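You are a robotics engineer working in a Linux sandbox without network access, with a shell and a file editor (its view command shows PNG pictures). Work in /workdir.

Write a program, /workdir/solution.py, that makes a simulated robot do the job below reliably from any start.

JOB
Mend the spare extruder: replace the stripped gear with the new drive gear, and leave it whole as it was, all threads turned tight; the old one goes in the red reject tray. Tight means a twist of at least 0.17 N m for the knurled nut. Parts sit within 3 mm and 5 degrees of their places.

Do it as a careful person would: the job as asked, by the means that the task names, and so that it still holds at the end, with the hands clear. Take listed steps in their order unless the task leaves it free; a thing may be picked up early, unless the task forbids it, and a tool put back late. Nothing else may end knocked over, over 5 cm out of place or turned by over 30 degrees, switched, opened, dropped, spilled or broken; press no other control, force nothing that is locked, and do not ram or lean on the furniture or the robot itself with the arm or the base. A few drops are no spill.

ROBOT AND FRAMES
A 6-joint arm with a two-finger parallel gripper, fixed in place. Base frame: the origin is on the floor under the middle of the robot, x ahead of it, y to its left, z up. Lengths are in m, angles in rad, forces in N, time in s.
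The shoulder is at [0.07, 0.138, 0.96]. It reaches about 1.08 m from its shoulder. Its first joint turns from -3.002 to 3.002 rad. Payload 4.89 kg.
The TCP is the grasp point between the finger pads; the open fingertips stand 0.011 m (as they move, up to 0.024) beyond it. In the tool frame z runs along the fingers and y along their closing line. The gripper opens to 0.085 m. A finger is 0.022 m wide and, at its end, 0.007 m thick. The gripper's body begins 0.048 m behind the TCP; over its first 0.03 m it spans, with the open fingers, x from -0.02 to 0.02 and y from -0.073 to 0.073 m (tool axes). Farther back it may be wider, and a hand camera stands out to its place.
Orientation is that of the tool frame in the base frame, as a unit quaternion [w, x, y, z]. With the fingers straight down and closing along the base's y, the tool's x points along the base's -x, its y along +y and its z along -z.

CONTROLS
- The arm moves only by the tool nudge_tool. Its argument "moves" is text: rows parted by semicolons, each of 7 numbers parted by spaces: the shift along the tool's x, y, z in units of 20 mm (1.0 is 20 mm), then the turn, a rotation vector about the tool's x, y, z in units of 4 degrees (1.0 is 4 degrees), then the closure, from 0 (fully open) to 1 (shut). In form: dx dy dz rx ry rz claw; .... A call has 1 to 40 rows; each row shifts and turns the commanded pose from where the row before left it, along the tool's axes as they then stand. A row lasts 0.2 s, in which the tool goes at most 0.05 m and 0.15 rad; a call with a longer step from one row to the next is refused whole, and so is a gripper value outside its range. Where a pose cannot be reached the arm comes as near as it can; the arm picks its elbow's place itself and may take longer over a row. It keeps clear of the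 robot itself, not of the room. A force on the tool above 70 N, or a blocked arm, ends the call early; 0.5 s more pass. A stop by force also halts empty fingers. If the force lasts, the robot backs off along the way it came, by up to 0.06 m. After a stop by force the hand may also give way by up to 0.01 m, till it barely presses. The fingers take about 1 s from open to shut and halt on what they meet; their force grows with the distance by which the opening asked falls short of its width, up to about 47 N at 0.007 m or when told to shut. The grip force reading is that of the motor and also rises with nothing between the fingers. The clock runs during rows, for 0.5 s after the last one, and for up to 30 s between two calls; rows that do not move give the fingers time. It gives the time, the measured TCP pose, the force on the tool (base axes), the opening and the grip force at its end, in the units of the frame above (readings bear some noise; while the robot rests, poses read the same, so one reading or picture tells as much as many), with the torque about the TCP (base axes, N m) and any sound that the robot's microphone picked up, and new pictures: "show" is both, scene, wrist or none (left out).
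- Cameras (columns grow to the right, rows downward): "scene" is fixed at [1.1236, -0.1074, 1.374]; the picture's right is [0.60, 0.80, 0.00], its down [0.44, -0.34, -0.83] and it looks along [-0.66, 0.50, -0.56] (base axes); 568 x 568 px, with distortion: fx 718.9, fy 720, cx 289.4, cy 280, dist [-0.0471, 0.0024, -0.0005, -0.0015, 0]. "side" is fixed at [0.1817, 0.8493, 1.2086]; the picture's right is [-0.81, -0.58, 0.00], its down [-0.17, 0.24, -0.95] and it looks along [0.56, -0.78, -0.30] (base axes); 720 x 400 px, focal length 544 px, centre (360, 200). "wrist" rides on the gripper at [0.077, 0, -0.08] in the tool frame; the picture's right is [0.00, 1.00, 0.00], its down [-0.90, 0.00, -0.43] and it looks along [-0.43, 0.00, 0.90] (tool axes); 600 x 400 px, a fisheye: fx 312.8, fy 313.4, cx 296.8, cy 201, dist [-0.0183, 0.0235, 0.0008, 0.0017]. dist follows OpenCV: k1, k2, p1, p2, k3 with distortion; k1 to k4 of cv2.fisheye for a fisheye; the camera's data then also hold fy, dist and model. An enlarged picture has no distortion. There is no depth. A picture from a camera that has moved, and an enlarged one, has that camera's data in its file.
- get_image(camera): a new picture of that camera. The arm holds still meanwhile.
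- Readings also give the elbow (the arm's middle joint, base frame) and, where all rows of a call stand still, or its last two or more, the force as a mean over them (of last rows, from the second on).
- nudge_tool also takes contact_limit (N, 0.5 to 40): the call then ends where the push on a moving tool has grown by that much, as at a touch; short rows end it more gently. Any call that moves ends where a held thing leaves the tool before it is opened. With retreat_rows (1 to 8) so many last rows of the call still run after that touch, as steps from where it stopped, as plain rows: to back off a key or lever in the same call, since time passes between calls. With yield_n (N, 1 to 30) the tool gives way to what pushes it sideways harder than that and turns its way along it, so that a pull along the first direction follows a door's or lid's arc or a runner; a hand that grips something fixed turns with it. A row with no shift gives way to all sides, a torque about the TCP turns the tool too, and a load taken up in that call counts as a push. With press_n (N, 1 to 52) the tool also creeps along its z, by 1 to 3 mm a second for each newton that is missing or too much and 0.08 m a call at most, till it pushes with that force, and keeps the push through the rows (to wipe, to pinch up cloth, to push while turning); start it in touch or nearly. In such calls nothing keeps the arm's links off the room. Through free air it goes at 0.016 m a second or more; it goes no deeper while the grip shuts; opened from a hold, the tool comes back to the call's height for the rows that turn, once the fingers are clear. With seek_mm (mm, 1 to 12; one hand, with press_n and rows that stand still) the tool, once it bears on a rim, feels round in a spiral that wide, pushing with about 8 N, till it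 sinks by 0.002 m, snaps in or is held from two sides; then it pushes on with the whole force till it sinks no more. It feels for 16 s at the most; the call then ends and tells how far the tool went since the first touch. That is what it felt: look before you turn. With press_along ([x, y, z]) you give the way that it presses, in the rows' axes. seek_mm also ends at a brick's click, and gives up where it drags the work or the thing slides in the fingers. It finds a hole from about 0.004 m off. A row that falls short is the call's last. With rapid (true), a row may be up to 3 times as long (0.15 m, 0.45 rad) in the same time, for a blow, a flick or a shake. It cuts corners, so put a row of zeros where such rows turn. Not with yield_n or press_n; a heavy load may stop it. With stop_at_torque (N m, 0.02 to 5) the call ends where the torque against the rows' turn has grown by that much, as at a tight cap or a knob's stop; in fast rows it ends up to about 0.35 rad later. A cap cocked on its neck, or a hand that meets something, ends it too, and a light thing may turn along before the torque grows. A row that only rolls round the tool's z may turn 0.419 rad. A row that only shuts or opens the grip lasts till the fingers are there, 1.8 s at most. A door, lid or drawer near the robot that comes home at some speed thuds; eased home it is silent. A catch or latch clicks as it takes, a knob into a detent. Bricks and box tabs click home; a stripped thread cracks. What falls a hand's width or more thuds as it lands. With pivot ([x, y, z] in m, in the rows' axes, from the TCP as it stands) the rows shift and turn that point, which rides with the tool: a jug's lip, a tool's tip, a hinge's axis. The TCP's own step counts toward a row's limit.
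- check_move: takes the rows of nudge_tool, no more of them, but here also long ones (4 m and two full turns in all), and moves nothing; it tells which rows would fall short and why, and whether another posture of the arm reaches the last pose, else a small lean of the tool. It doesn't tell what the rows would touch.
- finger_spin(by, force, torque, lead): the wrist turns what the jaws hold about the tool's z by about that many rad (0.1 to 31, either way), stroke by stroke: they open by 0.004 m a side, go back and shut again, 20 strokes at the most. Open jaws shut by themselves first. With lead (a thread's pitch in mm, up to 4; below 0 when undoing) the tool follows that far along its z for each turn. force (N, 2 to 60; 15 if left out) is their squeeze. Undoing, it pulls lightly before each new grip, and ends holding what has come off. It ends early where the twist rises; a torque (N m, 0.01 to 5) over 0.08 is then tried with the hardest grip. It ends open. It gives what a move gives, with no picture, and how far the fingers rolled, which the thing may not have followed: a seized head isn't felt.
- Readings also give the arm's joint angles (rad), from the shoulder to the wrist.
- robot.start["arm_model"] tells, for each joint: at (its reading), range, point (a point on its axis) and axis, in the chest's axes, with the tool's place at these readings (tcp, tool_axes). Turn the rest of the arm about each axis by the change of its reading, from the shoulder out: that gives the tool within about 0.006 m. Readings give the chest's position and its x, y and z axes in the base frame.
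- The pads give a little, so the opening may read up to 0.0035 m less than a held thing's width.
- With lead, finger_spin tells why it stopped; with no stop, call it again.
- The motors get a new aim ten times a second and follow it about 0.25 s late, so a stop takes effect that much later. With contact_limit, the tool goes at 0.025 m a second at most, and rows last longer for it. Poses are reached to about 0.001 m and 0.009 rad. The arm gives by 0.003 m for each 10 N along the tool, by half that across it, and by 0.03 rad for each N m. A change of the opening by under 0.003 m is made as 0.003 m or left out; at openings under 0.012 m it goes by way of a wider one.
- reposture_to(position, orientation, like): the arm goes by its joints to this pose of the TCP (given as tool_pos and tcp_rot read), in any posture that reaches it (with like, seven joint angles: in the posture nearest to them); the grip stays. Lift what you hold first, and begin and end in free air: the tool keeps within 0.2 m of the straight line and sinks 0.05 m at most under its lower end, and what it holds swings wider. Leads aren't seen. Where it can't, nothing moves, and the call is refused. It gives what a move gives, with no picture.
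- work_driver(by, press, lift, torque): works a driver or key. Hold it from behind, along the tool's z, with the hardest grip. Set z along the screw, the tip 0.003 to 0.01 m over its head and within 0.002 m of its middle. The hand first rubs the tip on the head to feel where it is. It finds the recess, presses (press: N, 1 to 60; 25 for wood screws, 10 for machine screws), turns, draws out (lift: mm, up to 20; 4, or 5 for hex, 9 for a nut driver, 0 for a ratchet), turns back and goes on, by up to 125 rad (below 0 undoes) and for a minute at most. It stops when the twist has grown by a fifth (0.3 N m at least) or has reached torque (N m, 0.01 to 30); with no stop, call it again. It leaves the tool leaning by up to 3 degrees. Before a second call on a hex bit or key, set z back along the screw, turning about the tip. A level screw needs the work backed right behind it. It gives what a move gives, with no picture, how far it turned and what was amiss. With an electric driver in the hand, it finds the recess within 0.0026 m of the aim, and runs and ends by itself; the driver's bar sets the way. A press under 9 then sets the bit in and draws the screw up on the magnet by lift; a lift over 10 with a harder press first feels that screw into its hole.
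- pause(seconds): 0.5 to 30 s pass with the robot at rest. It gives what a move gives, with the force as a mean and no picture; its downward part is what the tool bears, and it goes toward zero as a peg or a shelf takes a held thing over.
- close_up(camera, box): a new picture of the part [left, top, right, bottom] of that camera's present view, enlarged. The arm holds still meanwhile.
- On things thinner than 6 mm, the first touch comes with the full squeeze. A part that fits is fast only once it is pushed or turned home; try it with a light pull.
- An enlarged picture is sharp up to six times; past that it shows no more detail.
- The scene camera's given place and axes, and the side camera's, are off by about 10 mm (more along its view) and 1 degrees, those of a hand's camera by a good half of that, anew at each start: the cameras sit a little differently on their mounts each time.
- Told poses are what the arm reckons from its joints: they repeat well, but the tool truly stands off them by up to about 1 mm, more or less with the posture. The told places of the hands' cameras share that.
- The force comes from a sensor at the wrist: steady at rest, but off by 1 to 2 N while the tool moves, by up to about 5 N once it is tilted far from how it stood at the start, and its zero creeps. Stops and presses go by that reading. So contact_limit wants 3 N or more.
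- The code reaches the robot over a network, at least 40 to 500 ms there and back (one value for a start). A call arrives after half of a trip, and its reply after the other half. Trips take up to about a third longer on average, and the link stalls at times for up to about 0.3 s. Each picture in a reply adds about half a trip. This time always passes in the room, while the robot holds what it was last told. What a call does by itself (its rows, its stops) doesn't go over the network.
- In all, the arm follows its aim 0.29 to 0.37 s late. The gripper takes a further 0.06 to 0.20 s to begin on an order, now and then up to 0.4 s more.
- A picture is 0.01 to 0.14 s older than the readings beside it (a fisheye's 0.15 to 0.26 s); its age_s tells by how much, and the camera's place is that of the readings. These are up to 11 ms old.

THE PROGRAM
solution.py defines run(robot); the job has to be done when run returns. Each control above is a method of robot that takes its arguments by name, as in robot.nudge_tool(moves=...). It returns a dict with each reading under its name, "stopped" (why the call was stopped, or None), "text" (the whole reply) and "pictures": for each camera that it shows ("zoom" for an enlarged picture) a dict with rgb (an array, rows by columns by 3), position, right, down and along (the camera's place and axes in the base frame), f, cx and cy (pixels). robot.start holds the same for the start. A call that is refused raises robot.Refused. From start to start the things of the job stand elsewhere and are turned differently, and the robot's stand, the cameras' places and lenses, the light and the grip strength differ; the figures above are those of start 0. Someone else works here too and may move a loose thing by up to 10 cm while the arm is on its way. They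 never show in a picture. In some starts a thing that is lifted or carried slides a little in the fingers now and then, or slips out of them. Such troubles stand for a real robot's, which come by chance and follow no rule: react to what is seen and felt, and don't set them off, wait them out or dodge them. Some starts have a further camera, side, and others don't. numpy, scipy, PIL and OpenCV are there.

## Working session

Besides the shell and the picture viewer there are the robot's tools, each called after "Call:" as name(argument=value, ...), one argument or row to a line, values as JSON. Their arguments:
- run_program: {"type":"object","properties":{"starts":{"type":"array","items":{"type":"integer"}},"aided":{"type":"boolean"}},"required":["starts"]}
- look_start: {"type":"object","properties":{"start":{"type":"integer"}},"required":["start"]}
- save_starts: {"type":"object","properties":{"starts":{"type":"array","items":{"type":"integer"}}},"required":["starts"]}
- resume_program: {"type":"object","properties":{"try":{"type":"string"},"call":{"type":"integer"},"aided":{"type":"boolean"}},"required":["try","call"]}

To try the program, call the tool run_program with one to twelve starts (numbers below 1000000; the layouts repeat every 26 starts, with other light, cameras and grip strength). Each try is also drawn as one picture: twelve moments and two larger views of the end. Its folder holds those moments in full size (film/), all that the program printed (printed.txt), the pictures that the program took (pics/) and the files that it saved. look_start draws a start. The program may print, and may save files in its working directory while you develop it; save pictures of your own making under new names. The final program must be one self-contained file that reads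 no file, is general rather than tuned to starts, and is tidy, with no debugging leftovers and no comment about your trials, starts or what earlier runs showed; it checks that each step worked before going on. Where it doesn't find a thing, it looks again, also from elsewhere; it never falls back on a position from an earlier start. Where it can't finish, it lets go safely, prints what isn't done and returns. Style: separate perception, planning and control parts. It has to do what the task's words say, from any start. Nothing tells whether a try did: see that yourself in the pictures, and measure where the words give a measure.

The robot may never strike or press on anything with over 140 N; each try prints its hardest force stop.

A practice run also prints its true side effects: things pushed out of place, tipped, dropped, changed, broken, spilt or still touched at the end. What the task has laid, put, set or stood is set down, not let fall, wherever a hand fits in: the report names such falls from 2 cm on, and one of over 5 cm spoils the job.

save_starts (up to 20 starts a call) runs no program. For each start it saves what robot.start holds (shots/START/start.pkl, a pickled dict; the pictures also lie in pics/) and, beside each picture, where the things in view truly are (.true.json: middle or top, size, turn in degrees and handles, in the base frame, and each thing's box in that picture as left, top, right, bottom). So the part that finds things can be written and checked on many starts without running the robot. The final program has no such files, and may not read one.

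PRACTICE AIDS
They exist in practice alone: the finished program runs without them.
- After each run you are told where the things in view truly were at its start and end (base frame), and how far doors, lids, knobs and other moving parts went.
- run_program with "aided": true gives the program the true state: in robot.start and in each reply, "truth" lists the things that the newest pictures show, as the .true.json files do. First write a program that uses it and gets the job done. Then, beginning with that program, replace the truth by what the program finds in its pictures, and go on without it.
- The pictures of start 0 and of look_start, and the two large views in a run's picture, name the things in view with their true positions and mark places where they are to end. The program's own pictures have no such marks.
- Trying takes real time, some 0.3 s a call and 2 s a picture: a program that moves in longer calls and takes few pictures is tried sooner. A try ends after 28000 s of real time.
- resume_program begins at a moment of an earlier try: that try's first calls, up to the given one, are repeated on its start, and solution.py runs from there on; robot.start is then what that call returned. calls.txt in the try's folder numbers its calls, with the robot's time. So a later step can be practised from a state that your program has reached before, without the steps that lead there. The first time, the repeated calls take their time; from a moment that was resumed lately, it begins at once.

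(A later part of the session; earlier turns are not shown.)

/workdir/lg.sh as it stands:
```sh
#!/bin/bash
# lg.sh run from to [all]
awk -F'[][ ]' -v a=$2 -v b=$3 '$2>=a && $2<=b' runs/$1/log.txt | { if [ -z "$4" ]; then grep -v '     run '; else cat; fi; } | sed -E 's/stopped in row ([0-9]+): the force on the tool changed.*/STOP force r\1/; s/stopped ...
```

View /workdir/v/m.jpg

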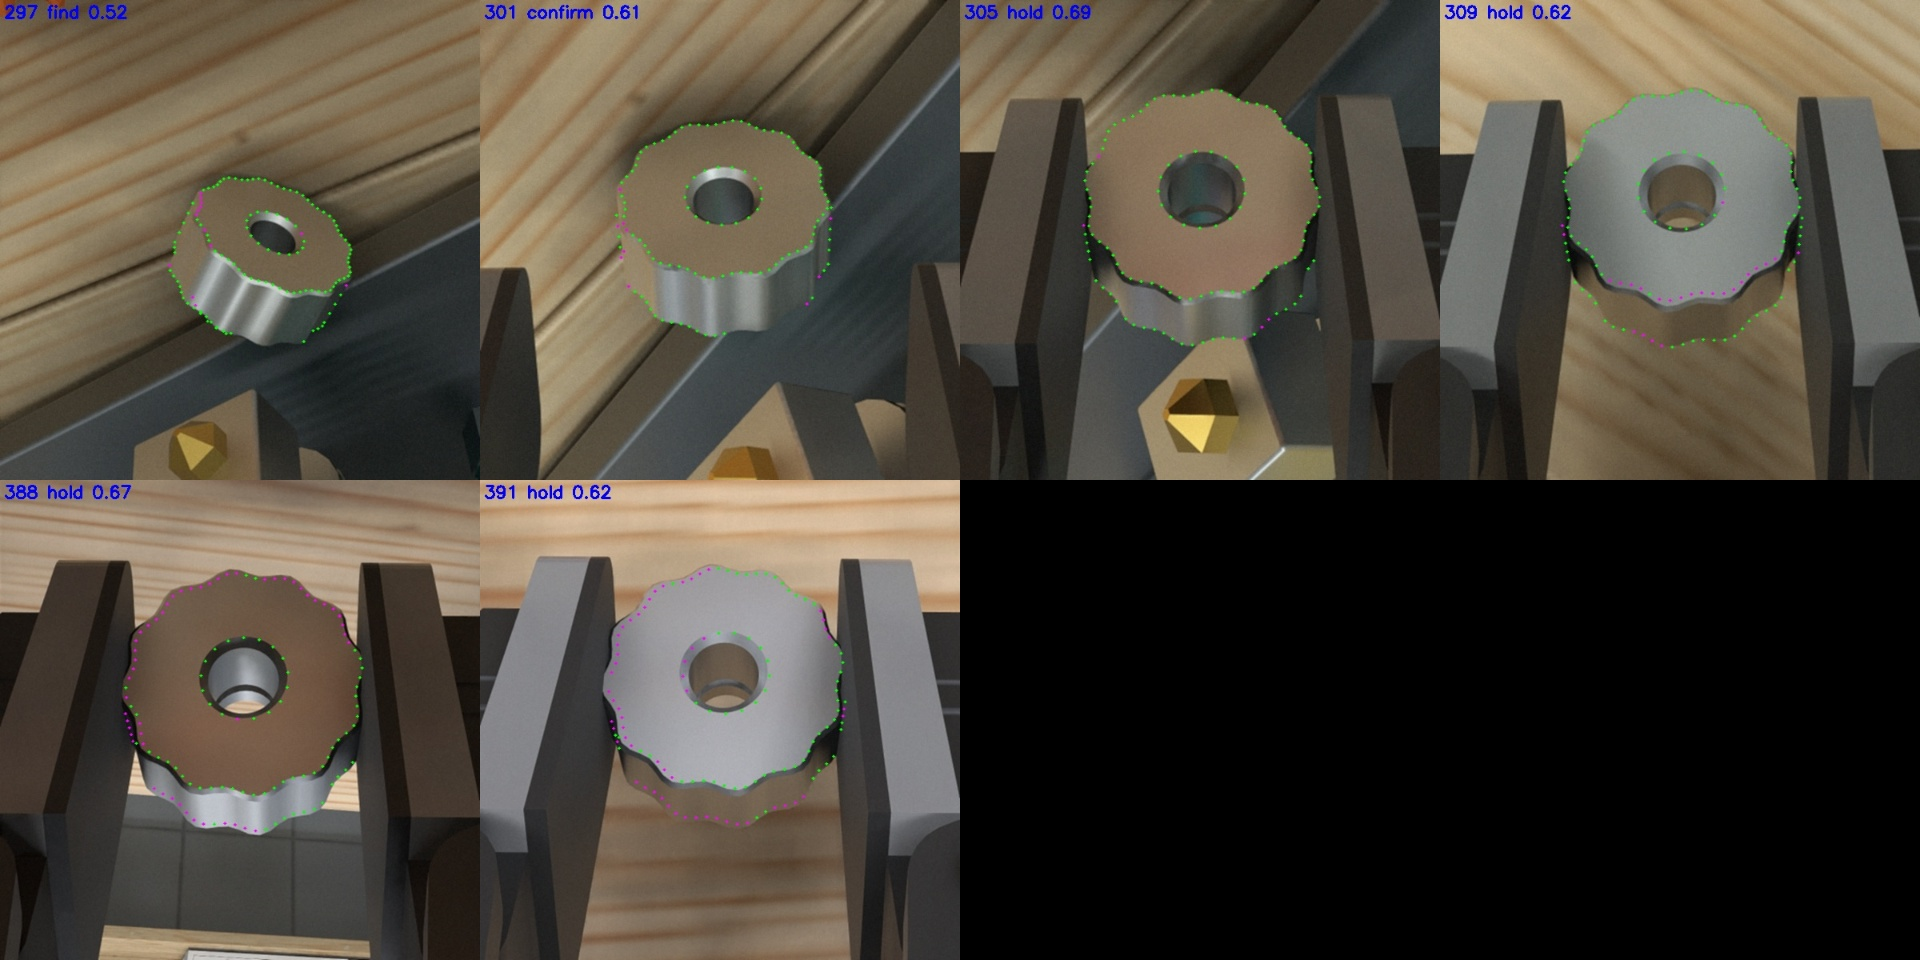

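```bash
cd /workdir && ./lg.sh 042_start133 487 571 | grep -v "find extruder" | head -40; ./lg.sh 042_start134 409 465 | grep -v " roll "; python3 - <<'E'
import cv2,numpy as np,glob
L=sorted(f for f in glob.glob('runs/042_start133/fit*.jpg') if 500<=int(f[-7:-4])<=560)[:4]+sorted(f for f in glob.glob('runs/042_start134/fit*.jpg') if 425<=int(f[-7:-4])<=465)[:4]
ims=[cv2.resize(cv2.imread(f),(480,480)) for f in L][:8]
while len(ims)<8: ims.append(ims[0]*0)
cv2.imwrite('v/m.jpg',np.vstack([np.hstack(ims[k:k+4]) for k in (0,4)]))
E
```

```text
[487 1019.0] PRINT While trying to carry the first nut: injected at 0.61 
[495 1032.6] roll 0 tilt 0 0.65 189 
[506 1053.4] roll 0 tilt 25 0.18 -13 
[506 1053.4] roll 180 tilt 170 0.16 -23 
[506 1053.4] roll 90 tilt 93 0.27 6 
[506 1053.4] roll 35 tilt 28 0.14 -19 
[506 1053.4] roll 0 tilt 8 0.16 -18 
[506 1053.4] roll 180 tilt 174 0.17 -24 
[506 1053.4] roll 90 tilt 93 0.30 9 
[506 1053.4] roll 35 tilt 32 0.16 -18 
[506 1053.4] find first nut [0.83 0.256 0.826] [0.8342 0.2506 0.8371] tilt 93.2 0.30 true-seen [-6.7 8.7 -4.7] tilt 90 yaw -49.0
[513 1067.1] roll 0 tilt 10 0.03 -27 
[513 1067.1] roll 180 tilt 169 0.26 3 
[513 1067.1] roll 90 tilt 91 0.25 17 
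[513 1067.1] roll 35 tilt 32 0.19 -8 
[513 1067.1] roll 0 tilt 16 0.22 -0 
[513 1067.1] roll 180 tilt 163 0.07 -26 
[513 1067.1] roll 90 tilt 91 0.25 17 
[513 1067.1] roll 35 tilt 41 0.15 -7 
[513 1067.1] find first nut [0.845 0.216 0.915] [0.8455 0.2161 0.8979] tilt 91.2 0.25 true-seen [-18.9 33.4 -65.7] tilt 90 yaw -49.0
[518 1077.3] roll 0 tilt 16 0.30 8 
[518 1077.3] roll 180 tilt 157 0.18 -14 
[518 1077.3] roll 90 tilt 98 0.21 -4 
[518 1077.3] roll 35 tilt 21 0.33 10 
[518 1077.3] roll 0 tilt 17 0.27 6 
[518 1077.3] roll 180 tilt 159 0.24 -1 
[518 1077.3] roll 90 tilt 110 0.20 -1 
[518 1077.3] roll 35 tilt 33 0.37 8 
[518 1077.3] find first nut [0.863 0.196 0.918] [0.8657 0.1887 0.9002] tilt 21.1 0.33 true-seen [-36.2 64.6 -74.7] tilt 90 yaw -49.0
[546 1127.4] roll 0 tilt 15 0.16 -14 
[546 1127.4] roll 180 tilt 167 0.15 -23 
[546 1127.4] roll 90 tilt 85 0.12 -9 
[546 1127.4] roll 35 tilt 37 0.21 -10 
[546 1127.4] find first nut [0.836 0.252 0.829] [0.8228 0.2525 0.8333] tilt 85.1 0.12 true-seen [ 4.5 -3.7 -2. ] tilt 90 yaw -49.0
[552 1138.2] roll 0 tilt 18 0.17 -13 
[552 1138.2] roll 180 tilt 168 0.17 -15 
[552 1138.2] roll 90 tilt 93 0.11 -26 
[552 1138.2] roll 35 tilt 34 0.19 -10 
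[552 1138.2] find first nut [0.852 0.208 0.918] [0.8407 0.2137 0.8986] tilt 34.3 0.19 true-seen [-12.6 40.6 -72.4] tilt 90 yaw -49.0
[559 1150.2] roll 0 tilt 13 0.12 -12 
[409 817.2] PRINT While trying to carry the first nut: injected at 0.67 
[417 830.5] find extruder [0.794 0.302 0.868] [0.7943 0.3038 0.8204] tilt 0.0 0.59 true-seen [-2.3 -2.8 -0.5] tilt 0 yaw -34.0
[431 856.6] find first nut [0.694 0.269 0.827] [0.6898 0.2619 0.8333] tilt 89.7 0.37 true-seen [ 0.6 0.1 -1.3] tilt 90 yaw -33.0
[436 873.0] confirm first nut [-4. -4. 0.] 0.00 true-seen [ 4.6 4.1 -1.3] tilt 90 yaw -33.0
[443 883.2] find first nut [0.693 0.268 0.833] [0.6904 0.2615 0.8334] tilt 89.5 0.47 true-seen [-0. 0.5 -1.5] tilt 90 yaw -33.0
[447 892.9] confirm first nut [-4. -4. 0.] 0.00 true-seen [ 4. 4.5 -1.5] tilt 90 yaw -33.0
[454 903.2] find first nut [0.694 0.268 0.834] [0.6901 0.2614 0.833 ] tilt 89.3 0.48 true-seen [ 0.3 0.6 -1.1] tilt 90 yaw -33.0
[459 914.3] confirm first nut [-4. -4. 0.] 0.00 true-seen [ 4.3 4.6 -1.1] tilt 90 yaw -33.0
[465 923.2] find first nut [0.694 0.267 0.833] [0.6902 0.2618 0.8337] tilt 88.2 0.37 true-seen [ 0.1 0.2 -1.9] tilt 90 yaw -33.0
[465 923.2] PRINT While trying to carry the first nut: the first knurled nut does not stay where it is seen 
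```

View /workdir/v/m.jpg

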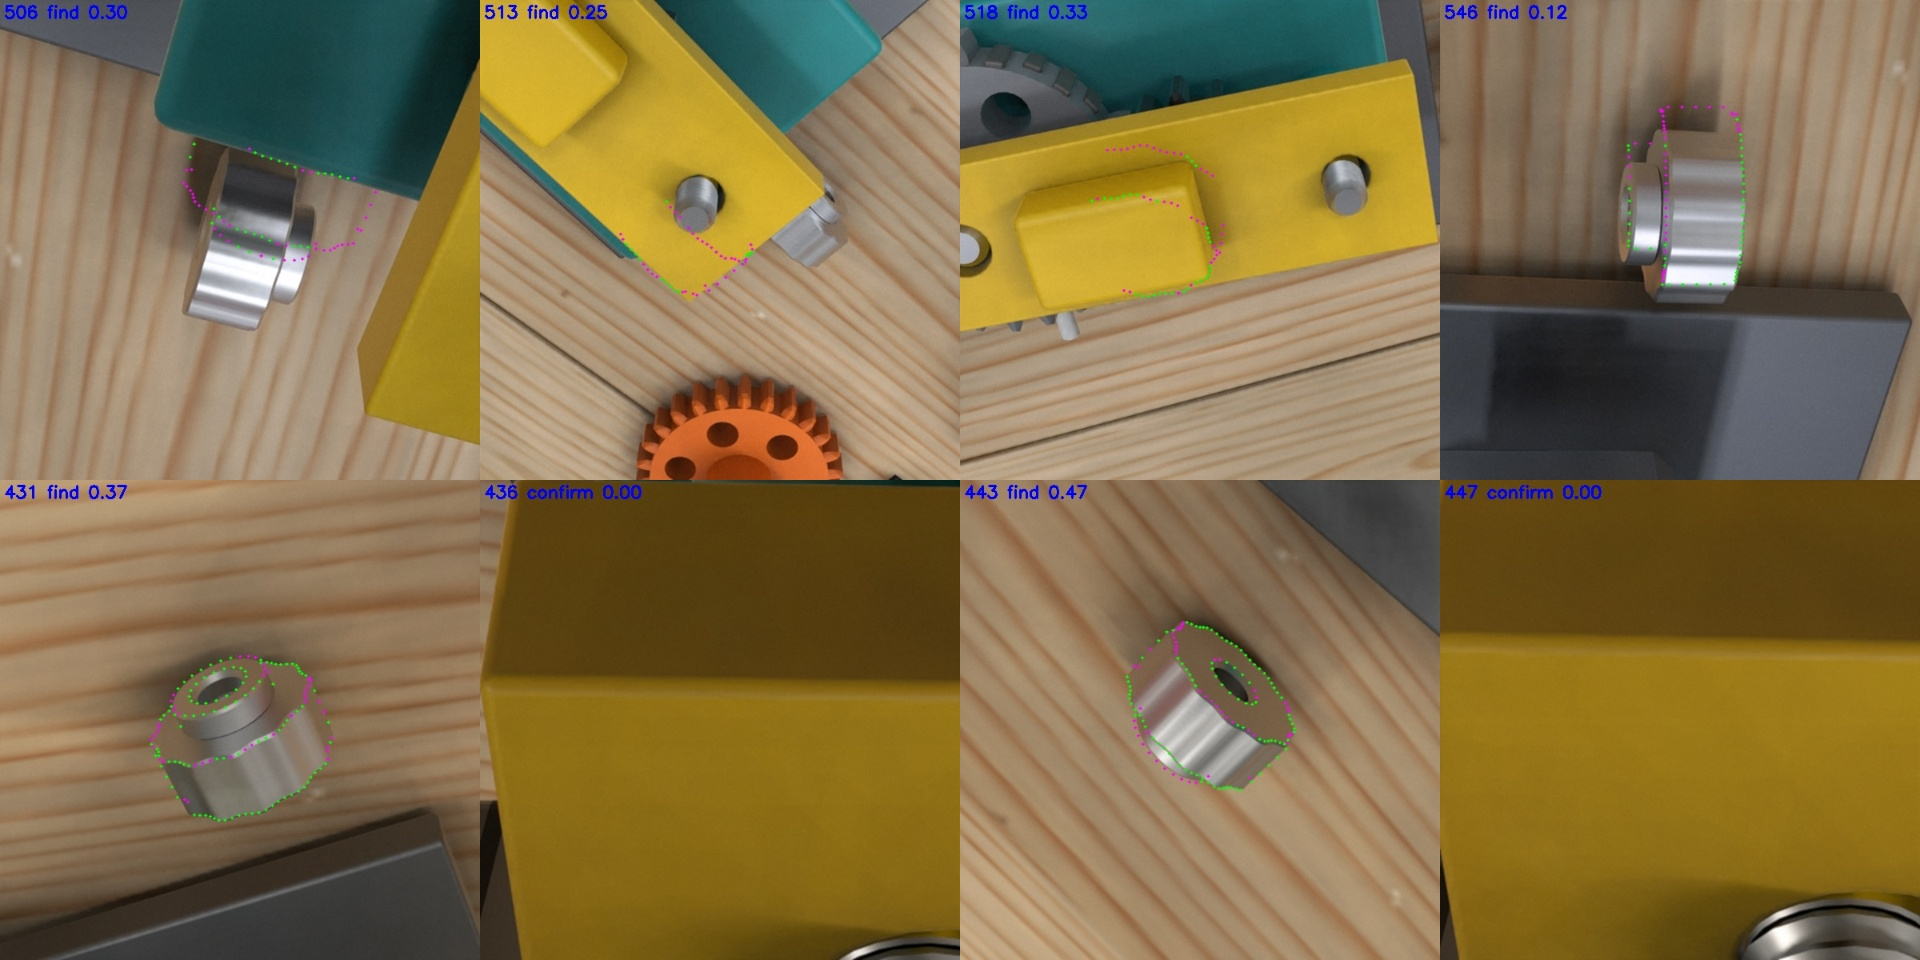

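```bash
cd /workdir && wc -l src/*.py && ls runs | tail -5 && cat /tmp/ed1.py
```

```text
   311 src/a_geometry.py
   582 src/c_perception.py
   471 src/d_planning.py
   152 src/e_control.py
   698 src/f_job.py
    48 src/z_dev.py
  2262 total
042_start132
042_start133
042_start134
042_start135
042_start136
import re
def sub(path, old, new, count=1):
    s = open(path).read()
    assert s.count(old) >= 1, (path, old[:60])
    assert count != 1 or s.count(old) == 1, (path, 'many', old[:60])
    open(path, 'w').write(s.replace(old, new))
def between(path, start, end, new):
    s = open(path).read()
    i = s.index(start); j = s.index(end, i + 1) if end else len(s)
    open(path, 'w').write(s[:i] + new + s[j:])
A, C, D, E, F = (f'/workdir/src/{n}.py' for n in ('a_geometry', 'c_perception', 'd_planning', 'e_control', 'f_job'))
```

```bash
cd /workdir && cat src/f_job.py
```

```text
# ======================================================================================
# The job
# ======================================================================================

USUAL_BENCH_HEIGHT = 0.8        # only to aim the first look; the real height is measured
TIGHT = 0.17                    # N m; more is sought first, as a margin for the sensor's noise
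NUT_WIDTH, NUT_OPENING = 24 * MM, 31 * MM
THREAD_LENGTH = 6.5 * MM
SEARCH_RADIUS = 0.13
TRIES = 10


class Job:
    def __init__(self, robot):
        self.robot, self.hand = robot, Hand(robot)
        self.camera = Camera(robot, self.hand)

        def on_frame(seat, tip, x=0):
            return {"seat": level(np.array([x, 0, seat]) * MM), "pin": (tip - seat) * MM}

        self.frame = Part("extruder", FRAME, "teal")
        self.tray = Part("reject tray", TRAY, "red")
        self.cover = Part("gear cover", COVER, "yellow", **on_frame(COVER_SEAT, STUD_TIP))
        self.old_gear = Part("stripped gear", replace(GEAR, scrap=True), **on_frame(GEAR_SEAT, SHAFT_TIP))
        self.new_gear = Part("new drive gear", GEAR, "orange", **on_frame(GEAR_SEAT, SHAFT_TIP))
        self.nuts = [Part(f"{which} knurled nut", NUT, **on_frame(NUT_SEAT, STUD_TIP, x))
                     for which, x in (("first", -STUD_X), ("second", STUD_X))]
        self.parts = [self.frame, self.tray, self.cover, self.old_gear, self.new_gear, *self.nuts]
        self.room, self.stations, self.overview = None, [], []
        self.calibrated, self.slid = False, np.zeros(3)

    def steps(self):
        return [
            ("find the extruder", self.measure),
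            *((f"find the {part.name}", self.find, part) for part in (self.tray, self.new_gear)),
            ("bring the extruder within reach", self.bring_near),
            *((f"take off the {part.name}", self.take_off, part) for part in (*self.nuts, self.cover)),
            ("put the stripped gear in the reject tray", self.discard),
            *((f"fit the {part.name}", self.mount, part) for part in (self.new_gear, self.cover)),
            *((f"fit and tighten the {nut.name}", self.fasten, nut) for nut in self.nuts),
            ("slide the extruder back to its place", self.put_back),
        ]

    def run(self):
        steps = self.steps()
        while steps and self.insist(*steps[0]):
            steps.pop(0)
        self.withdraw()
        print("Not done: " + "; ".join(step[0] for step in steps) if steps else "The extruder is mended.")

    def insist(self, name, step, *arguments):
        """Do a step; after a mishap, tidy up and do it again from how things then are."""
        say('==', name)  #DEV
        for attempt in range(TRIES):
            try:
                if attempt:
                    self.recover()
                step(*arguments)
                return True
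            except Trouble as trouble:
                print(f"While trying to {name}: {trouble}")
                if isinstance(trouble, Dropped):
                    self.lose_load()
                if isinstance(trouble, Bumped) and self.room:
                    self.room.snags.append(self.hand.measured)
        return False

    # ---- mishaps

    def lose_load(self):
        hand = self.hand
        if hand.load:
            hand.load.last = hand.measured.pose @ hand.hold
        hand.load = None

    def recover(self):
        """Get the hand empty and into free air."""
        hand = self.hand
        if hand.load and hand.opening < 3 * MM:
            self.lose_load()
        if not hand.load:
            hand.jaws(max(hand.opening + JAW_PLAY * (hand.claw == 1), 0.03)).wait(5).run()
        if hand.feel(backed_off(hand.aim).drawn_in(), 15, 5 * MM) and hand.load:
            self.let_go()
        if hand.load:
            self.check_hold()
            self.lay_aside(hand.load)
        if self.calibrated:
            before = self.frame.pose.p
            self.find(self.frame)
            self.slid += self.frame.pose.p - before

    def withdraw(self):
        """Leave nothing in the hand, and the hand well above the work."""
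        for step in (self.recover, self.recover, self.unload, self.unload, self.rise, self.rise):
            try:
                if self.hand.load or step == self.rise and self.room:
                    step()
            except Trouble as trouble:
                print(f"While withdrawing: {trouble}")
                if isinstance(trouble, Dropped):
                    self.lose_load()

    def unload(self):
        """Set down in the tray what has found no other place."""
        hand = self.hand
        self.travel(Aim(self.tray.last.p + UP * 0.1, bearing(self.tray.last.p)).drawn_in())
        hand.feel(hand.aim.shifted(-UP * 0.1), 4, 2 * MM)
        self.let_go()

    def rise(self):
        above = self.hand.aim.p * [1, 1, 0] + UP * (self.room.bench.z + 0.28)
        self.travel(Aim(above, bearing(above)).drawn_in(), None if self.hand.load else max(self.hand.opening, 0.03))

    # ---- what is where

    def offset(self, part):
        """A part's last known pose relative to its seat."""
        return (self.frame.pose @ part.seat).inv @ part.last

    def was_on_pin(self, part):
        if not (part.seat and part.last and self.frame.pose) or part is self.hand.load:
            return False
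        offset = self.offset(part)
        return norm(offset.p[:2]) < 3 * MM and -2 * MM < offset.p[2] < part.pin and offset.tilt < 12 * DEG

    def on_pin(self, part):
        return part.there and self.was_on_pin(part)

    def seated(self, part):
        skin = part.shape.skin
        return self.on_pin(part) and (self.offset(part)(skin) - skin)[:, 2].max() < 2.4 * MM

    @property
    def riders(self):
        return [part for part in self.parts if self.on_pin(part)]

    @property
    def cover_due(self):
        """Whether the cover has yet to come off."""
        return self.on_pin(self.cover) and self.on_pin(self.old_gear)

    def note(self, part, pose):
        """Take a new pose for a part, the same way round as before; the frame takes its riders along."""
        if part.last and not part.kind.round and pose.R[:, 0] @ part.last.R[:, 0] < 0:
            pose = pose @ level(yaw=np.pi)
        for rider in self.parts:
            if part is self.frame and self.was_on_pin(rider):
                rider.last = pose @ part.last.inv @ rider.last
        part.pose = pose

    def appearance(self, part):
        """What to match in the pictures for a part, and the things that may hide it."""
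        riders = self.riders if part is self.frame else []
        shape = part.shape.carrying([(rider.shape, part.pose.inv @ rider.pose) for rider in riders])
        return replace(part.kind, shape=shape), self.room.others(part, *riders)

    # ---- looking

    def travel(self, goal, opening=None):
        hand = self.hand
        if opening:
            hand.jaws(opening).run()
        hand.aim = hand.measured
        hand.follow(plan_path(hand.aim, goal, hand.points, self.room), 0.02 if hand.load else 0.03)

    def face(self, point, distance, yaw=None, unlike=None, blinds=()):
        """Bring the hand's camera to bear on a point."""
        opening = None if self.hand.load else FULL_OPENING
        points = self.hand.points if self.hand.load else hand_points(FULL_OPENING)
        yaw = self.hand.aim.yaw if yaw is None else yaw
        distance += 0.04 * bool(self.hand.load)
        self.travel(plan_view(point, distance, yaw, points, self.room, unlike, blinds), opening)

    def look_around(self):
        views = []
        for aim in self.stations:
            if self.room:
                self.travel(aim)
            else:
                self.hand.follow([aim], 0.04)
            views.append(self.camera.wide())
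        return views

    def survey(self):
        """Find the extruder from afar and map the bench around it."""
        views = [View(picture, level()) for picture in self.robot.start["pictures"].values()]
        guesses = [patch.centre for patch in spot_extruder(views, USUAL_BENCH_HEIGHT)]
        guesses = [np.mean(guesses, 0)] if guesses else []
        guesses += [0.85 * heading(turn * DEG) + UP * (USUAL_BENCH_HEIGHT + NUT_SEAT * MM) for turn in (20, -20, 60)]
        for guess in guesses:
            bench = guess - UP * (NUT_SEAT * MM - 0.02)
            self.stations = survey_aims(bench)
            self.overview = self.look_around()
            sightings = spot_extruder(self.overview, bench[2])
            if len(sightings) >= 3:
                centre = triangulate(sightings) - UP * NUT_SEAT * MM
                self.room = Room(Bench(self.overview, centre), self.parts)
                return level(centre, np.angle(sum(np.exp(2j * patch.yaw) for patch in sightings)) / 2)
        raise Trouble("the extruder is nowhere in sight")

    def assume_closed(self, frame):
        self.frame.pose = frame
        for part in (self.old_gear, self.cover, *self.nuts):
            part.pose = frame @ part.seat
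        self.room.bench.explain(self.frame)

    def measure(self):
        """Measure the extruder's pose together with how the hand's camera really sits."""
        self.camera.mount = level()
        self.assume_closed(self.survey())
        target, views = self.cover.middle, []
        for turn, aside in ((-125, 0), (-45, -0.035), (45, 0.035), (125, 0)):
            station = target + aside * np.cross(UP, outward(target))
            aim = plan_view(station, 0.07, bearing(target) + turn * DEG, self.hand.points, self.room)
            self.travel(aim, FULL_OPENING)
            views.append(self.camera.close(self.frame.middle, 0.105))
        frame, mount = calibrate(views, self.frame.pose)
        self.assume_closed(frame)
        rise = self.touch_top(min(self.nuts, key=lambda nut: norm(nut.pose.p)))
        say('  touched', '%.2f' % (rise / MM))  #DEV
        places = np.array([frame.p] * len(views))
        frame, self.camera.mount = reconcile(views, places, frame.shifted(UP * rise), SLIDING, mount, FREE)
        self.assume_closed(frame)
        self.room.bench.z = frame.p[2]
        for view in self.overview:
            view.remount(self.camera.mount)
        self.calibrated = True

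    def touch_top(self, nut):
        """How much higher a nut's top is felt to be than it was seen."""
        aim = Aim(nut.pose.p + UP * (NUT_HEIGHT * MM + finger_reach(0)), self.hand.aim.yaw)
        self.travel(aim.shifted(UP * 0.033), MM / 100)
        if not self.hand.feel(aim.shifted(-UP * 0.033), 4, 1.5 * MM):
            raise Trouble("the nut is not where it was seen")
        rise = self.hand.measured.p[2] - aim.p[2]
        self.hand.by(UP * 0.02).run()
        return rise

    def confirm(self, part, leniently=False):
        """Check from where the hand stands that a part is still in its place, and refine its pose."""
        view = self.camera.close(part.middle, part.shape.radius + 0.008)
        kind, others = self.appearance(part)
        match = track(kind, part.pose, [view], others)
        say('  confirm', part.name, np.round((match.pose.p - part.pose.p) / MM, 1), '%.2f' % match.score, truth=(part, match.pose, view, others))  #DEV
        needed = SEEN if leniently else sure_from(kind, part.pose)
        if match.score < needed or not has_colour(part, match.pose, view):
            return False
        self.note(part, match.pose)
        return True

    def locate_again(self, part):
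        if not self.confirm(part):
            self.find(part)

    def leads(self, part):
        """Places where a part may be, the likeliest first, each with a yaw; looks about as needed."""
        room, near = self.room, self.frame.pose.p
        if not part.last:
            for near, yaw in sightings(part, self.overview, near, room.bench)[:1]:
                yield near, yaw
        else:
            near = part.last(part.shape.middle)
            if part.pose or room.depth(part.last(part.shape.skin) - UP * 8 * MM).max() > 0:
                yield near, part.last.yaw
        near = near * [1, 1, 0] + UP * room.bench.z
        views, others = [], room.others(part)
        for turn in (-60, 60):
            self.face(near, 0.2, bearing(near) + turn * DEG)
            views.append(self.camera.wide() if part.colour else self.camera.close(near, SEARCH_RADIUS))
        if part.colour:
            yield from sightings(part, views, near, room.bench)
            yield from sightings(part, self.look_around(), near, room.bench)
        else:
            yield from scan(part.kind, views, room.floor(near, SEARCH_RADIUS, 2.5 * MM), others)
            yield from newcomers(part.kind, self.look_around(), self.overview, room.floor(near, 0.5, 4 * MM), others)

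    def examine(self, part, point, yaw):
        """The best match for a part near a point, from two sides."""
        kind, others = self.appearance(part)
        views = []
        for _ in range(2):
            self.face(point, 0.05 + 0.4 * part.shape.radius, unlike=self.hand.aim if views else None, blinds=others)
            views.append(self.camera.close(point, part.shape.radius + 0.02))
        match = locate(kind, point, yaw, views, others)
        if match.evidence > 0 and match.score < SURE:
            match = strongest([match, locate(kind, match.pose(kind.shape.middle), match.pose.yaw, views, others)])
        pose = match.pose if kind.jaws else level([*match.pose.p[:2], self.room.bench.z], match.pose.yaw)
        say('  find', part.name, np.round(point, 3), np.round(pose.p, 4), 'tilt %.1f' % (pose.tilt / DEG), '%.2f' % match.score, truth=(part, pose, views[1], others))  #DEV
        taken = any(shape is part.shape and norm(other.p - pose.p) < 0.01 for shape, other in others)
        possible = match.evidence > 20 and not taken and has_colour(part, pose, views[0])
        return replace(match, pose=pose, score=match.score * possible)

    def find(self, part):
        """Measure a part's full pose, searching for it if need be."""
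        best = Match(None, SEEN, 0)
        for point, yaw in self.leads(part):
            if Aim(point, 0).slack > -0.12:
                best = max(best, self.examine(part, point, yaw), key=lambda match: match.score)
            if best.pose and best.score >= sure_from(part.kind, best.pose):
                break
            part.there = part is self.frame
        if not best.pose:
            raise Trouble(f"the {part.name} was not found")
        self.note(part, best.pose)
        if part.seat and norm(self.offset(part).p) < 0.025:
            self.locate_again(self.frame)
            self.note(part, best.pose)
        self.room.bench.explain(part)

    def check_hold(self):
        """See how the held part really sits in the fingers."""
        hand, part = self.hand, self.hand.load
        expected = hand.measured.pose @ hand.hold
        view = self.camera.close(expected(part.shape.middle), part.shape.radius + 0.01, of_load=True)
        match = locate_in_hand(part.kind, expected, view)
        say('  hold', part.name, '%.2f' % match.score, truth=(part, match.pose, view, ()))  #DEV
< truncated lines 320-370 >
...e, _, down = hand.hold(part.shape.middle) - taken
        if down > 2.5 * MM and abs(aside) < MM:
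            hand.feel(aim, 5)
            self.let_go()
            raise Trouble(f"the {part.name} slid towards the fingertips")

    def drag(self, part):
        """Draw a hemmed-in part into the open under the shut fingertips."""
        hand = self.hand
        aim, shift = plan_drag(part, self.room, hand.aim.yaw)
        say('  drag', np.round(shift / MM), 'lean %.0f' % (norm(aim.lean) / DEG))  #DEV
        self.travel(backed_off(aim), MM / 100)
        part.pose = None
        if hand.feel(aim.shifted(-UP * 0.018), 4, 2 * MM):
            start = hand.by(-UP * 0.7 * MM).aim
            hand.feel(start.shifted(shift), 12, 2 * MM)
            part.last = part.last.shifted(hand.aim.p - start.p)
        hand.to(backed_off(hand.aim), 0.01).wait().run()

    def let_go(self):
        """Open the fingers on a part that has been set down, and draw them back."""
        hand, part = self.hand, self.hand.load
        pose = hand.measured.pose @ hand.hold
        hand.ease().jaws(hand.opening + release_play(pose.tilt)).wait(1).run()
        hand.load, part.pose = None, pose
        hand.to(backed_off(hand.aim), 0.01).wait().run()

    def lay_down(self, part, goals, base=None):
        """Set the held part down on one of the places that `goals(attitude)` offers.

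        Gives how much higher than planned it came to bear; infinite if it met nothing."""
        hand = self.hand

        def plan(rise):
            _, attitude, fall = best_attitude(part.kind, hand.hold, hand.opening)
            places = [(cost, pose.shifted(UP * fall)) for cost, pose in goals(attitude)]
            opening = hand.opening + release_play(np.arccos(attitude[2, 2]))
            return plan_placing(part, hand.hold, places, rise, opening, self.room, hand.aim.yaw), fall

        rise = 0.045 if base else 0.022
        if base:
            self.hover_over(base, lambda: self.travel(plan(rise)[0].shifted(UP * rise)))
        else:
            self.travel(plan(rise)[0].shifted(UP * rise))
        self.check_hold()
        aim, fall = plan(rise)
        if norm(aim.p[:2] - hand.aim.p[:2]) > 0.005 or aim.angle_to(hand.aim) > 0.1:
            self.travel(aim.shifted(UP * rise))
        if not hand.feel(aim.shifted(UP * 0.004), 5, 3 * MM) and not hand.feel(aim.shifted(-UP * 0.012 * (not fall)), 4):
            return 0.0 if fall else np.inf
        return hand.measured.p[2] - aim.p[2]

    def lay_aside(self, part):
        """Set the held part down on bare bench, as upright as the grip allows."""
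        hand, near = self.hand, self.frame.pose(part.seat.p)
        spared = [parking_outline(self.cover, self.frame.pose.p, self.room)] if self.cover_due else []
        for attempt in range(3):
            height = self.lay_down(part, lambda attitude: parking_goals(part, attitude, near, self.room, spared))
            say('  laid', part.name, 'height %.1f' % (height / MM))  #DEV
            if height < (4, 4, 12)[attempt] * MM:
                self.let_go()
                if part.pose.tilt < 5 * DEG and height < 4 * MM:
                    part.pose = level([*part.pose.p[:2], self.room.bench.z], part.pose.yaw)
                if not (self.parked(part) and self.confirm(part)):
                    self.find(part)
                return
            self.room.spoilt.append((hand.measured.pose @ hand.hold)(part.shape.skin))
            hand.by(UP * 0.025).run()
            self.check_hold()
        raise Trouble(f"no level place for the {part.name}")

    def over_seat(self, part, yaw):
        """Bring the held part just over its shaft or studs; gives the tool's aim for the seat."""
        hand, rise = self.hand, part.pin + 0.01

        def plan():
            seat = self.frame.pose @ part.seat
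            goals = [(0, seat)] + ([] if part.kind.round else [(1, seat @ level(yaw=np.pi))])
            return plan_placing(part, hand.hold, goals, rise, hand.opening + 7 * MM, self.room, yaw)

        self.hover_over(self.frame, lambda: self.travel(plan().shifted(UP * rise)))
        if not self.check_hold():
            raise Trouble(f"the {part.name} is not seen clearly in the fingers")
        aim = plan()
        self.travel(aim.shifted(UP * rise))
        return aim

    # ---- the steps

    def parked(self, part):
        return part.pose and part.pose.tilt < 5 * DEG and abs(part.pose.p[2] - self.room.bench.z) < 2.5 * MM

    def take_off(self, part):
        for _ in range(5):
            if not part.pose:
                self.find(part)
            if self.parked(part):
                return
            if part in self.nuts and self.on_pin(part):
                self.unscrew(part)
            else:
                self.pick(part)
            self.lay_aside(part)
        raise Trouble(f"the {part.name} does not stay upright on the bench")

    def fetch(self, part):
        """Pick up a part that is to be fitted; one that has tipped over is first stood up on the bench."""
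        if part.pose.tilt > 30 * DEG:
            self.take_off(part)
        self.pick(part)

    def in_tray(self, part):
        inside = self.tray.pose.inv(part.middle)
        return np.abs(inside[:2]).max() < 0.035 and inside[2] < 0.02

    def discard(self):
        gear = self.old_gear
        if not gear.pose:
            self.find(gear)
        if not self.in_tray(gear):
            self.pick(gear)
            height = self.lay_down(
                gear, lambda attitude: [(0, resting(gear, attitude, self.tray.pose(UP * TRAY_FLOOR * MM)))], self.tray)
            say('  in tray, height %.1f' % (height / MM))  #DEV
            if height > 8 * MM:
                raise Trouble("the gear did not come down on the tray's floor")
            self.let_go()
            self.locate_again(gear)
        if not self.in_tray(gear):
            raise Trouble("the gear is not in the tray")

    def mount(self, part):
        """Slide a part down its shaft or studs. A gear that lands tooth on tooth is turned by a little."""
        hand = self.hand
        if not part.pose:
            self.find(part)
        if self.seated(part):
            return
        self.fetch(part)
        for attempt in range(5):
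            if attempt == 0 or gap > part.pin - 6 * MM or not part.kind.round:
                aim = self.over_seat(part, hand.aim.yaw)
            else:
                axis = self.frame.pose.p
                hand.swing(0.4 * TOOTH_PITCH, axis).wait(1).run()
                aim = aim.turned(0.4 * TOOTH_PITCH, axis)
            hand.feel(aim.shifted(-UP * 4 * MM), 10, 2 * MM)
            gap = hand.measured.p[2] - aim.p[2]
            say('  gap %.1f' % (gap / MM))  #DEV
            if gap < 2 * MM:
                break
            meshing = part.kind.round and gap <= part.pin - 6 * MM
            hand.feel(aim.shifted(UP * (gap + 3 * MM if meshing else part.pin + 0.01)), 20, 3 * MM)
        else:
            hand.feel(aim.shifted(UP * (part.pin + 0.01)), 20, 3 * MM)
            raise Trouble(f"the {part.name} does not go home")
        self.let_go()
        self.find(part)
        say('  offset', np.round(self.offset(part).p / MM, 1), '%.1f' % (self.offset(part).tilt / DEG))  #DEV
        if not self.seated(part):
            raise Trouble(f"the {part.name} is not on its seat")

    # ---- threads

    def grip_nut(self, axis, tips, yaw):
        """Take a new grip on the nut on this axis, with the fingertips this far above the cover.

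        The open fingers are turned back higher up, over the blocks on the cover."""
        hand = self.hand
        aim = Aim(axis + UP * (tips + finger_reach(NUT_WIDTH)), yaw)
        height = max(hand.aim.p[2] - axis[2], 0.0115 + finger_reach(NUT_OPENING)) + 0.03 * norm(hand.aim.lean)
        hand.load = None
        hand.jaws(NUT_OPENING).to(Aim(axis + UP * height, hand.aim.yaw), 0.01).roll(yaw - hand.aim.yaw).to(aim, 0.01)
        hand.squeeze(NUT_WIDTH)

    def stroke(self, axis, angle, turn, **guards):
        """Turn the gripped nut and follow its thread. Gives the axis, corrected by how the hand was drawn round."""
        hand, before = self.hand, self.hand.measured.p
        stopped = hand.by(UP * THREAD_PITCH * angle / (2 * np.pi)).roll(angle, turn).wait().run(**guards)
        if not stopped:
            axis = axis + 0.5 * ((before + hand.measured.p) / 2 - axis) * [1, 1, 0]
        return axis, stopped

    def over_nut(self, nut, low, high):
        """Hover over a nut on its stud; gives its axis at the seat, its height and the yaw for the strokes."""
        def approach():
            yaw = across_yaw(self.frame.pose, nut.seat, low, high)
            self.travel(nut_aim(self.frame.pose, nut.seat, 0.027, yaw), NUT_OPENING)
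            return yaw

        yaw = self.hover_over(nut, approach)
        height = self.offset(nut).p[2]
        return nut.pose.p - UP * height, max(height, 0), yaw

    def unscrew(self, nut):
        """Turn a nut till a light pull lifts it, and take it off the stud."""
        hand = self.hand
        axis, height, yaw = self.over_nut(nut, -165 * DEG, -15 * DEG)
        nut.pose = None
        for _ in range(20):
            self.grip_nut(axis, stroke_tips(height), yaw)
            axis, _ = self.stroke(axis, np.pi, 0.41)
            height = min(height + THREAD_PITCH / 2, THREAD_LENGTH)
            if height > THREAD_LENGTH - 1.2 * MM:
                nut.last = level(axis + UP * height)
                hold = hand.measured.pose.inv @ nut.last
                if hand.lifts():
                    hand.load, hand.hold = nut, hold
                    if not hand.feel(hand.aim.shifted(UP * 0.01), 8, 2 * MM):
                        return
        raise Trouble(f"the {nut.name} does not come off")

    def start_thread(self, nut):
        """Set the nut on its stud and give it the first half turn, after which it has to hold against a light pull."""
        hand = self.hand
        self.fetch(nut)
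        aim = self.over_seat(nut, across_yaw(self.frame.pose, nut.seat, 15 * DEG, 165 * DEG))
        axis = self.frame.pose(nut.seat.p)
        hand.feel(aim.shifted(UP * (THREAD_LENGTH - 4 * MM)), 4)
        height = hand.measured.p[2] - aim.p[2]
        say('  nut met the stud at %.1f' % (height / MM))  #DEV
        if not THREAD_LENGTH - 2.5 * MM < height < nut.pin + 1.5 * MM:
            raise Trouble(f"the {nut.name} missed its stud")
        back, forth = half_turn(hand.measured, axis, self.room)
        say('  first swing %.0f %.0f' % (back / DEG, forth / DEG))  #DEV
        hand.swing(back, axis).run()
        hand.by(-UP * 1.5 * MM).swing(-forth, axis).wait().run(stop_at_torque=0.1)
        if hand.lifts():
            raise Trouble(f"the {nut.name} did not take the thread")
        return axis, THREAD_LENGTH - THREAD_PITCH / 2

    def run_down(self, nut, axis, height):
        """Turn the nut on till it bears on the cover, and tighten it."""
        yaw = across_yaw(self.frame.pose, nut.seat, 15 * DEG, 165 * DEG)
        for count in range(20):
            nut.last = level(axis + UP * height)
            self.grip_nut(axis, stroke_tips(height), yaw)
            if count < 3:
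                self.hand.by(-UP * MM)
            axis, stopped = self.stroke(axis, -np.pi, 0.3, stop_at_torque=0.08)
            height = max(height - THREAD_PITCH / 2, 0)
            if stopped:  #DEV
                say('  met the cover after', count + 1)  #DEV
            if stopped and self.tighten(nut, axis):
                return
        raise Trouble(f"the {nut.name} does not take the thread")

    def tighten(self, nut, axis):
        """Twist the nut in short pushes till the wrist reads it tight; False if it is still running freely."""
        hand = self.hand
        yaw = across_yaw(self.frame.pose, nut.seat, -110 * DEG, 110 * DEG) + 32 * DEG
        hand.jaws(NUT_OPENING).wait(1).run()
        zero = hand.twist(5)
        for rate, enough in ((2, 0.21), (2, 0.2), (4, 0.2), (8, 0.19), (8, 0.19), (2, 0.18), (2, TIGHT)):
            self.grip_nut(axis, 6 * MM, yaw)
            pushes = []
            while len(pushes) < 3 or len(pushes) < 8 and np.mean(pushes[-3:]) < 0.23:
                hand.roll(-8 * DEG, rate * DEG).run()
                pushes.append(hand.twist() - zero)
            say('  twists', np.round(pushes, 2), 'zero %.3f' % zero, hand.reading['finger_force'])  #DEV
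            if np.mean(pushes[-3:]) >= enough:
                return True
            if np.mean(pushes[-3:]) < 0.06:
                return False
        raise Trouble(f"the {nut.name} does not get tight")

    def fasten(self, nut):
        if not nut.pose:
            self.find(nut)
        if self.on_pin(nut):
            axis, height, _ = self.over_nut(nut, 15 * DEG, 165 * DEG)
            nut.pose = None
        else:
            axis, height = self.start_thread(nut)
        self.run_down(nut, axis, height)
        self.hand.jaws(NUT_OPENING).by(UP * HOVER, 0.01).run()
        nut.there = True
        self.find(nut)
        say('  offset', np.round(self.offset(nut).p / MM, 1), '%.1f' % (self.offset(nut).tilt / DEG))  #DEV
        if not self.seated(nut):
            if self.on_pin(nut):
                self.unscrew(nut)
            raise Trouble(f"the {nut.name} did not come down on the cover")

    # ---- reach

    def slide(self, shift):
        """Slide the closed extruder over the bench by its cover."""
        hand = self.hand

        def approach():
            aim = plan_handle(self.frame.pose, shift, self.room, hand.aim.yaw)
            self.travel(backed_off(aim), 0.042)
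            return self.frame.pose.inv @ aim.pose

        aim = self.hover_over(self.frame, approach)
        aim = Aim.of(self.frame.pose @ aim)
        if hand.feel(aim, 8, 4 * MM):
            raise Bumped("the fingers met something at the cover")
        hand.squeeze(28 * MM)
        hand.feel(aim.shifted(shift + 3 * MM * unit(shift)), 40, 2 * MM)
        moved = (hand.measured.p - aim.p) * [1, 1, 0]
        hand.by((hand.measured.p - hand.aim.p) * [1, 1, 0]).jaws(0.042).by(UP * HOVER, 0.01).wait().run()
        self.slid += moved
        self.note(self.frame, self.frame.pose.shifted(moved))
        before = self.frame.pose.p
        self.locate_again(self.frame)
        self.slid += self.frame.pose.p - before

    def bring_near(self):
        for _ in range(3):
            shift = plan_slide(self.frame, [nut.seat for nut in self.nuts], self.riders, self.room)
            say('  slide', shift)  #DEV
            if shift is None:
                return
            self.slide(shift)
        raise Trouble("the extruder does not slide")

    def put_back(self):
        for _ in range(3):
            if norm(self.slid) < 0.01:
                return
            self.slide(-self.slid)
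        raise Trouble("the extruder does not slide back")


def run(robot):
    robot = Logged(robot)  #DEV
    Job(robot).run()
```

```bash
cd /workdir && sed -n 305,385p src/f_job.py
```

```text
        if not best.pose:
            raise Trouble(f"the {part.name} was not found")
        self.note(part, best.pose)
        if part.seat and norm(self.offset(part).p) < 0.025:
            self.locate_again(self.frame)
            self.note(part, best.pose)
        self.room.bench.explain(part)

    def check_hold(self):
        """See how the held part really sits in the fingers."""
        hand, part = self.hand, self.hand.load
        expected = hand.measured.pose @ hand.hold
        view = self.camera.close(expected(part.shape.middle), part.shape.radius + 0.01, of_load=True)
        match = locate_in_hand(part.kind, expected, view)
        say('  hold', part.name, '%.2f' % match.score, truth=(part, match.pose, view, ()))  #DEV
        if match.score >= SEEN:
            hand.hold = view.tool.inv @ match.pose
        return match.score >= SEEN

    # ---- picking and placing

    def hover_over(self, part, plan):
        """Go to where the plan says for a part, till the part is seen to be still in its place."""
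        for attempt in range(3):
            if not part.pose:
                self.find(part)
            result = plan()
            if self.confirm(part, leniently=attempt > 0):
                return result
            if self.on_pin(part):
                self.find(self.frame)
            self.find(part)
        raise Trouble(f"the {part.name} does not stay where it is seen")

    def pick(self, part):
        def approach():
            seat = None if part.kind.round else self.frame.pose @ part.seat
            try:
                grasp, aim = plan_grasp(part, self.room, self.hand.aim.yaw, seat)
            except Trouble:
                if not self.on_pin(part):
                    self.drag(part)
                raise
            self.travel(backed_off(aim), grasp.opening)
            return grasp

        hand, grasp = self.hand, self.hover_over(part, approach)
        aim = Aim.of(squared(part) @ grasp.hold.inv)
        say('  grasp', part.name, 'w', grasp.width, 'cost %.2f' % grasp.cost, 'lean %.0f' % (norm(aim.lean) / DEG), 'yaw %.0f' % (aim.yaw / DEG))  #DEV
        lift = 0.012 + (part.pin - self.offset(part).p[2] if self.on_pin(part) else 0.004)
        try:
            if hand.feel(aim, 8, 4 * MM):
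                raise Bumped(f"the fingers met something at the {part.name}")
            part.misses.append(grasp.width)
            hand.squeeze(grasp.width)
            part.misses.clear()
            hold = hand.measured.pose.inv @ part.pose
            hand.load, hand.hold, part.pose = part, hold.shifted(EY * (grasp.hold.p - hold.p)), None
            if hand.feel(hand.aim.shifted(UP * lift), 12, 4 * MM):
                self.let_go()
                raise Trouble(f"the {part.name} is stuck")
        finally:
            part.pose = None
        taken = hand.hold(part.shape.middle)
        self.check_hold()
        aside, _, down = hand.hold(part.shape.middle) - taken
        if down > 2.5 * MM and abs(aside) < MM:
            hand.feel(aim, 5)
            self.let_go()
            raise Trouble(f"the {part.name} slid towards the fingertips")

    def drag(self, part):
        """Draw a hemmed-in part into the open under the shut fingertips."""
        hand = self.hand
        aim, shift = plan_drag(part, self.room, hand.aim.yaw)
        say('  drag', np.round(shift / MM), 'lean %.0f' % (norm(aim.lean) / DEG))  #DEV
        self.travel(backed_off(aim), MM / 100)
        part.pose = None
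        if hand.feel(aim.shifted(-UP * 0.018), 4, 2 * MM):
            start = hand.by(-UP * 0.7 * MM).aim
            hand.feel(start.shifted(shift), 12, 2 * MM)
```

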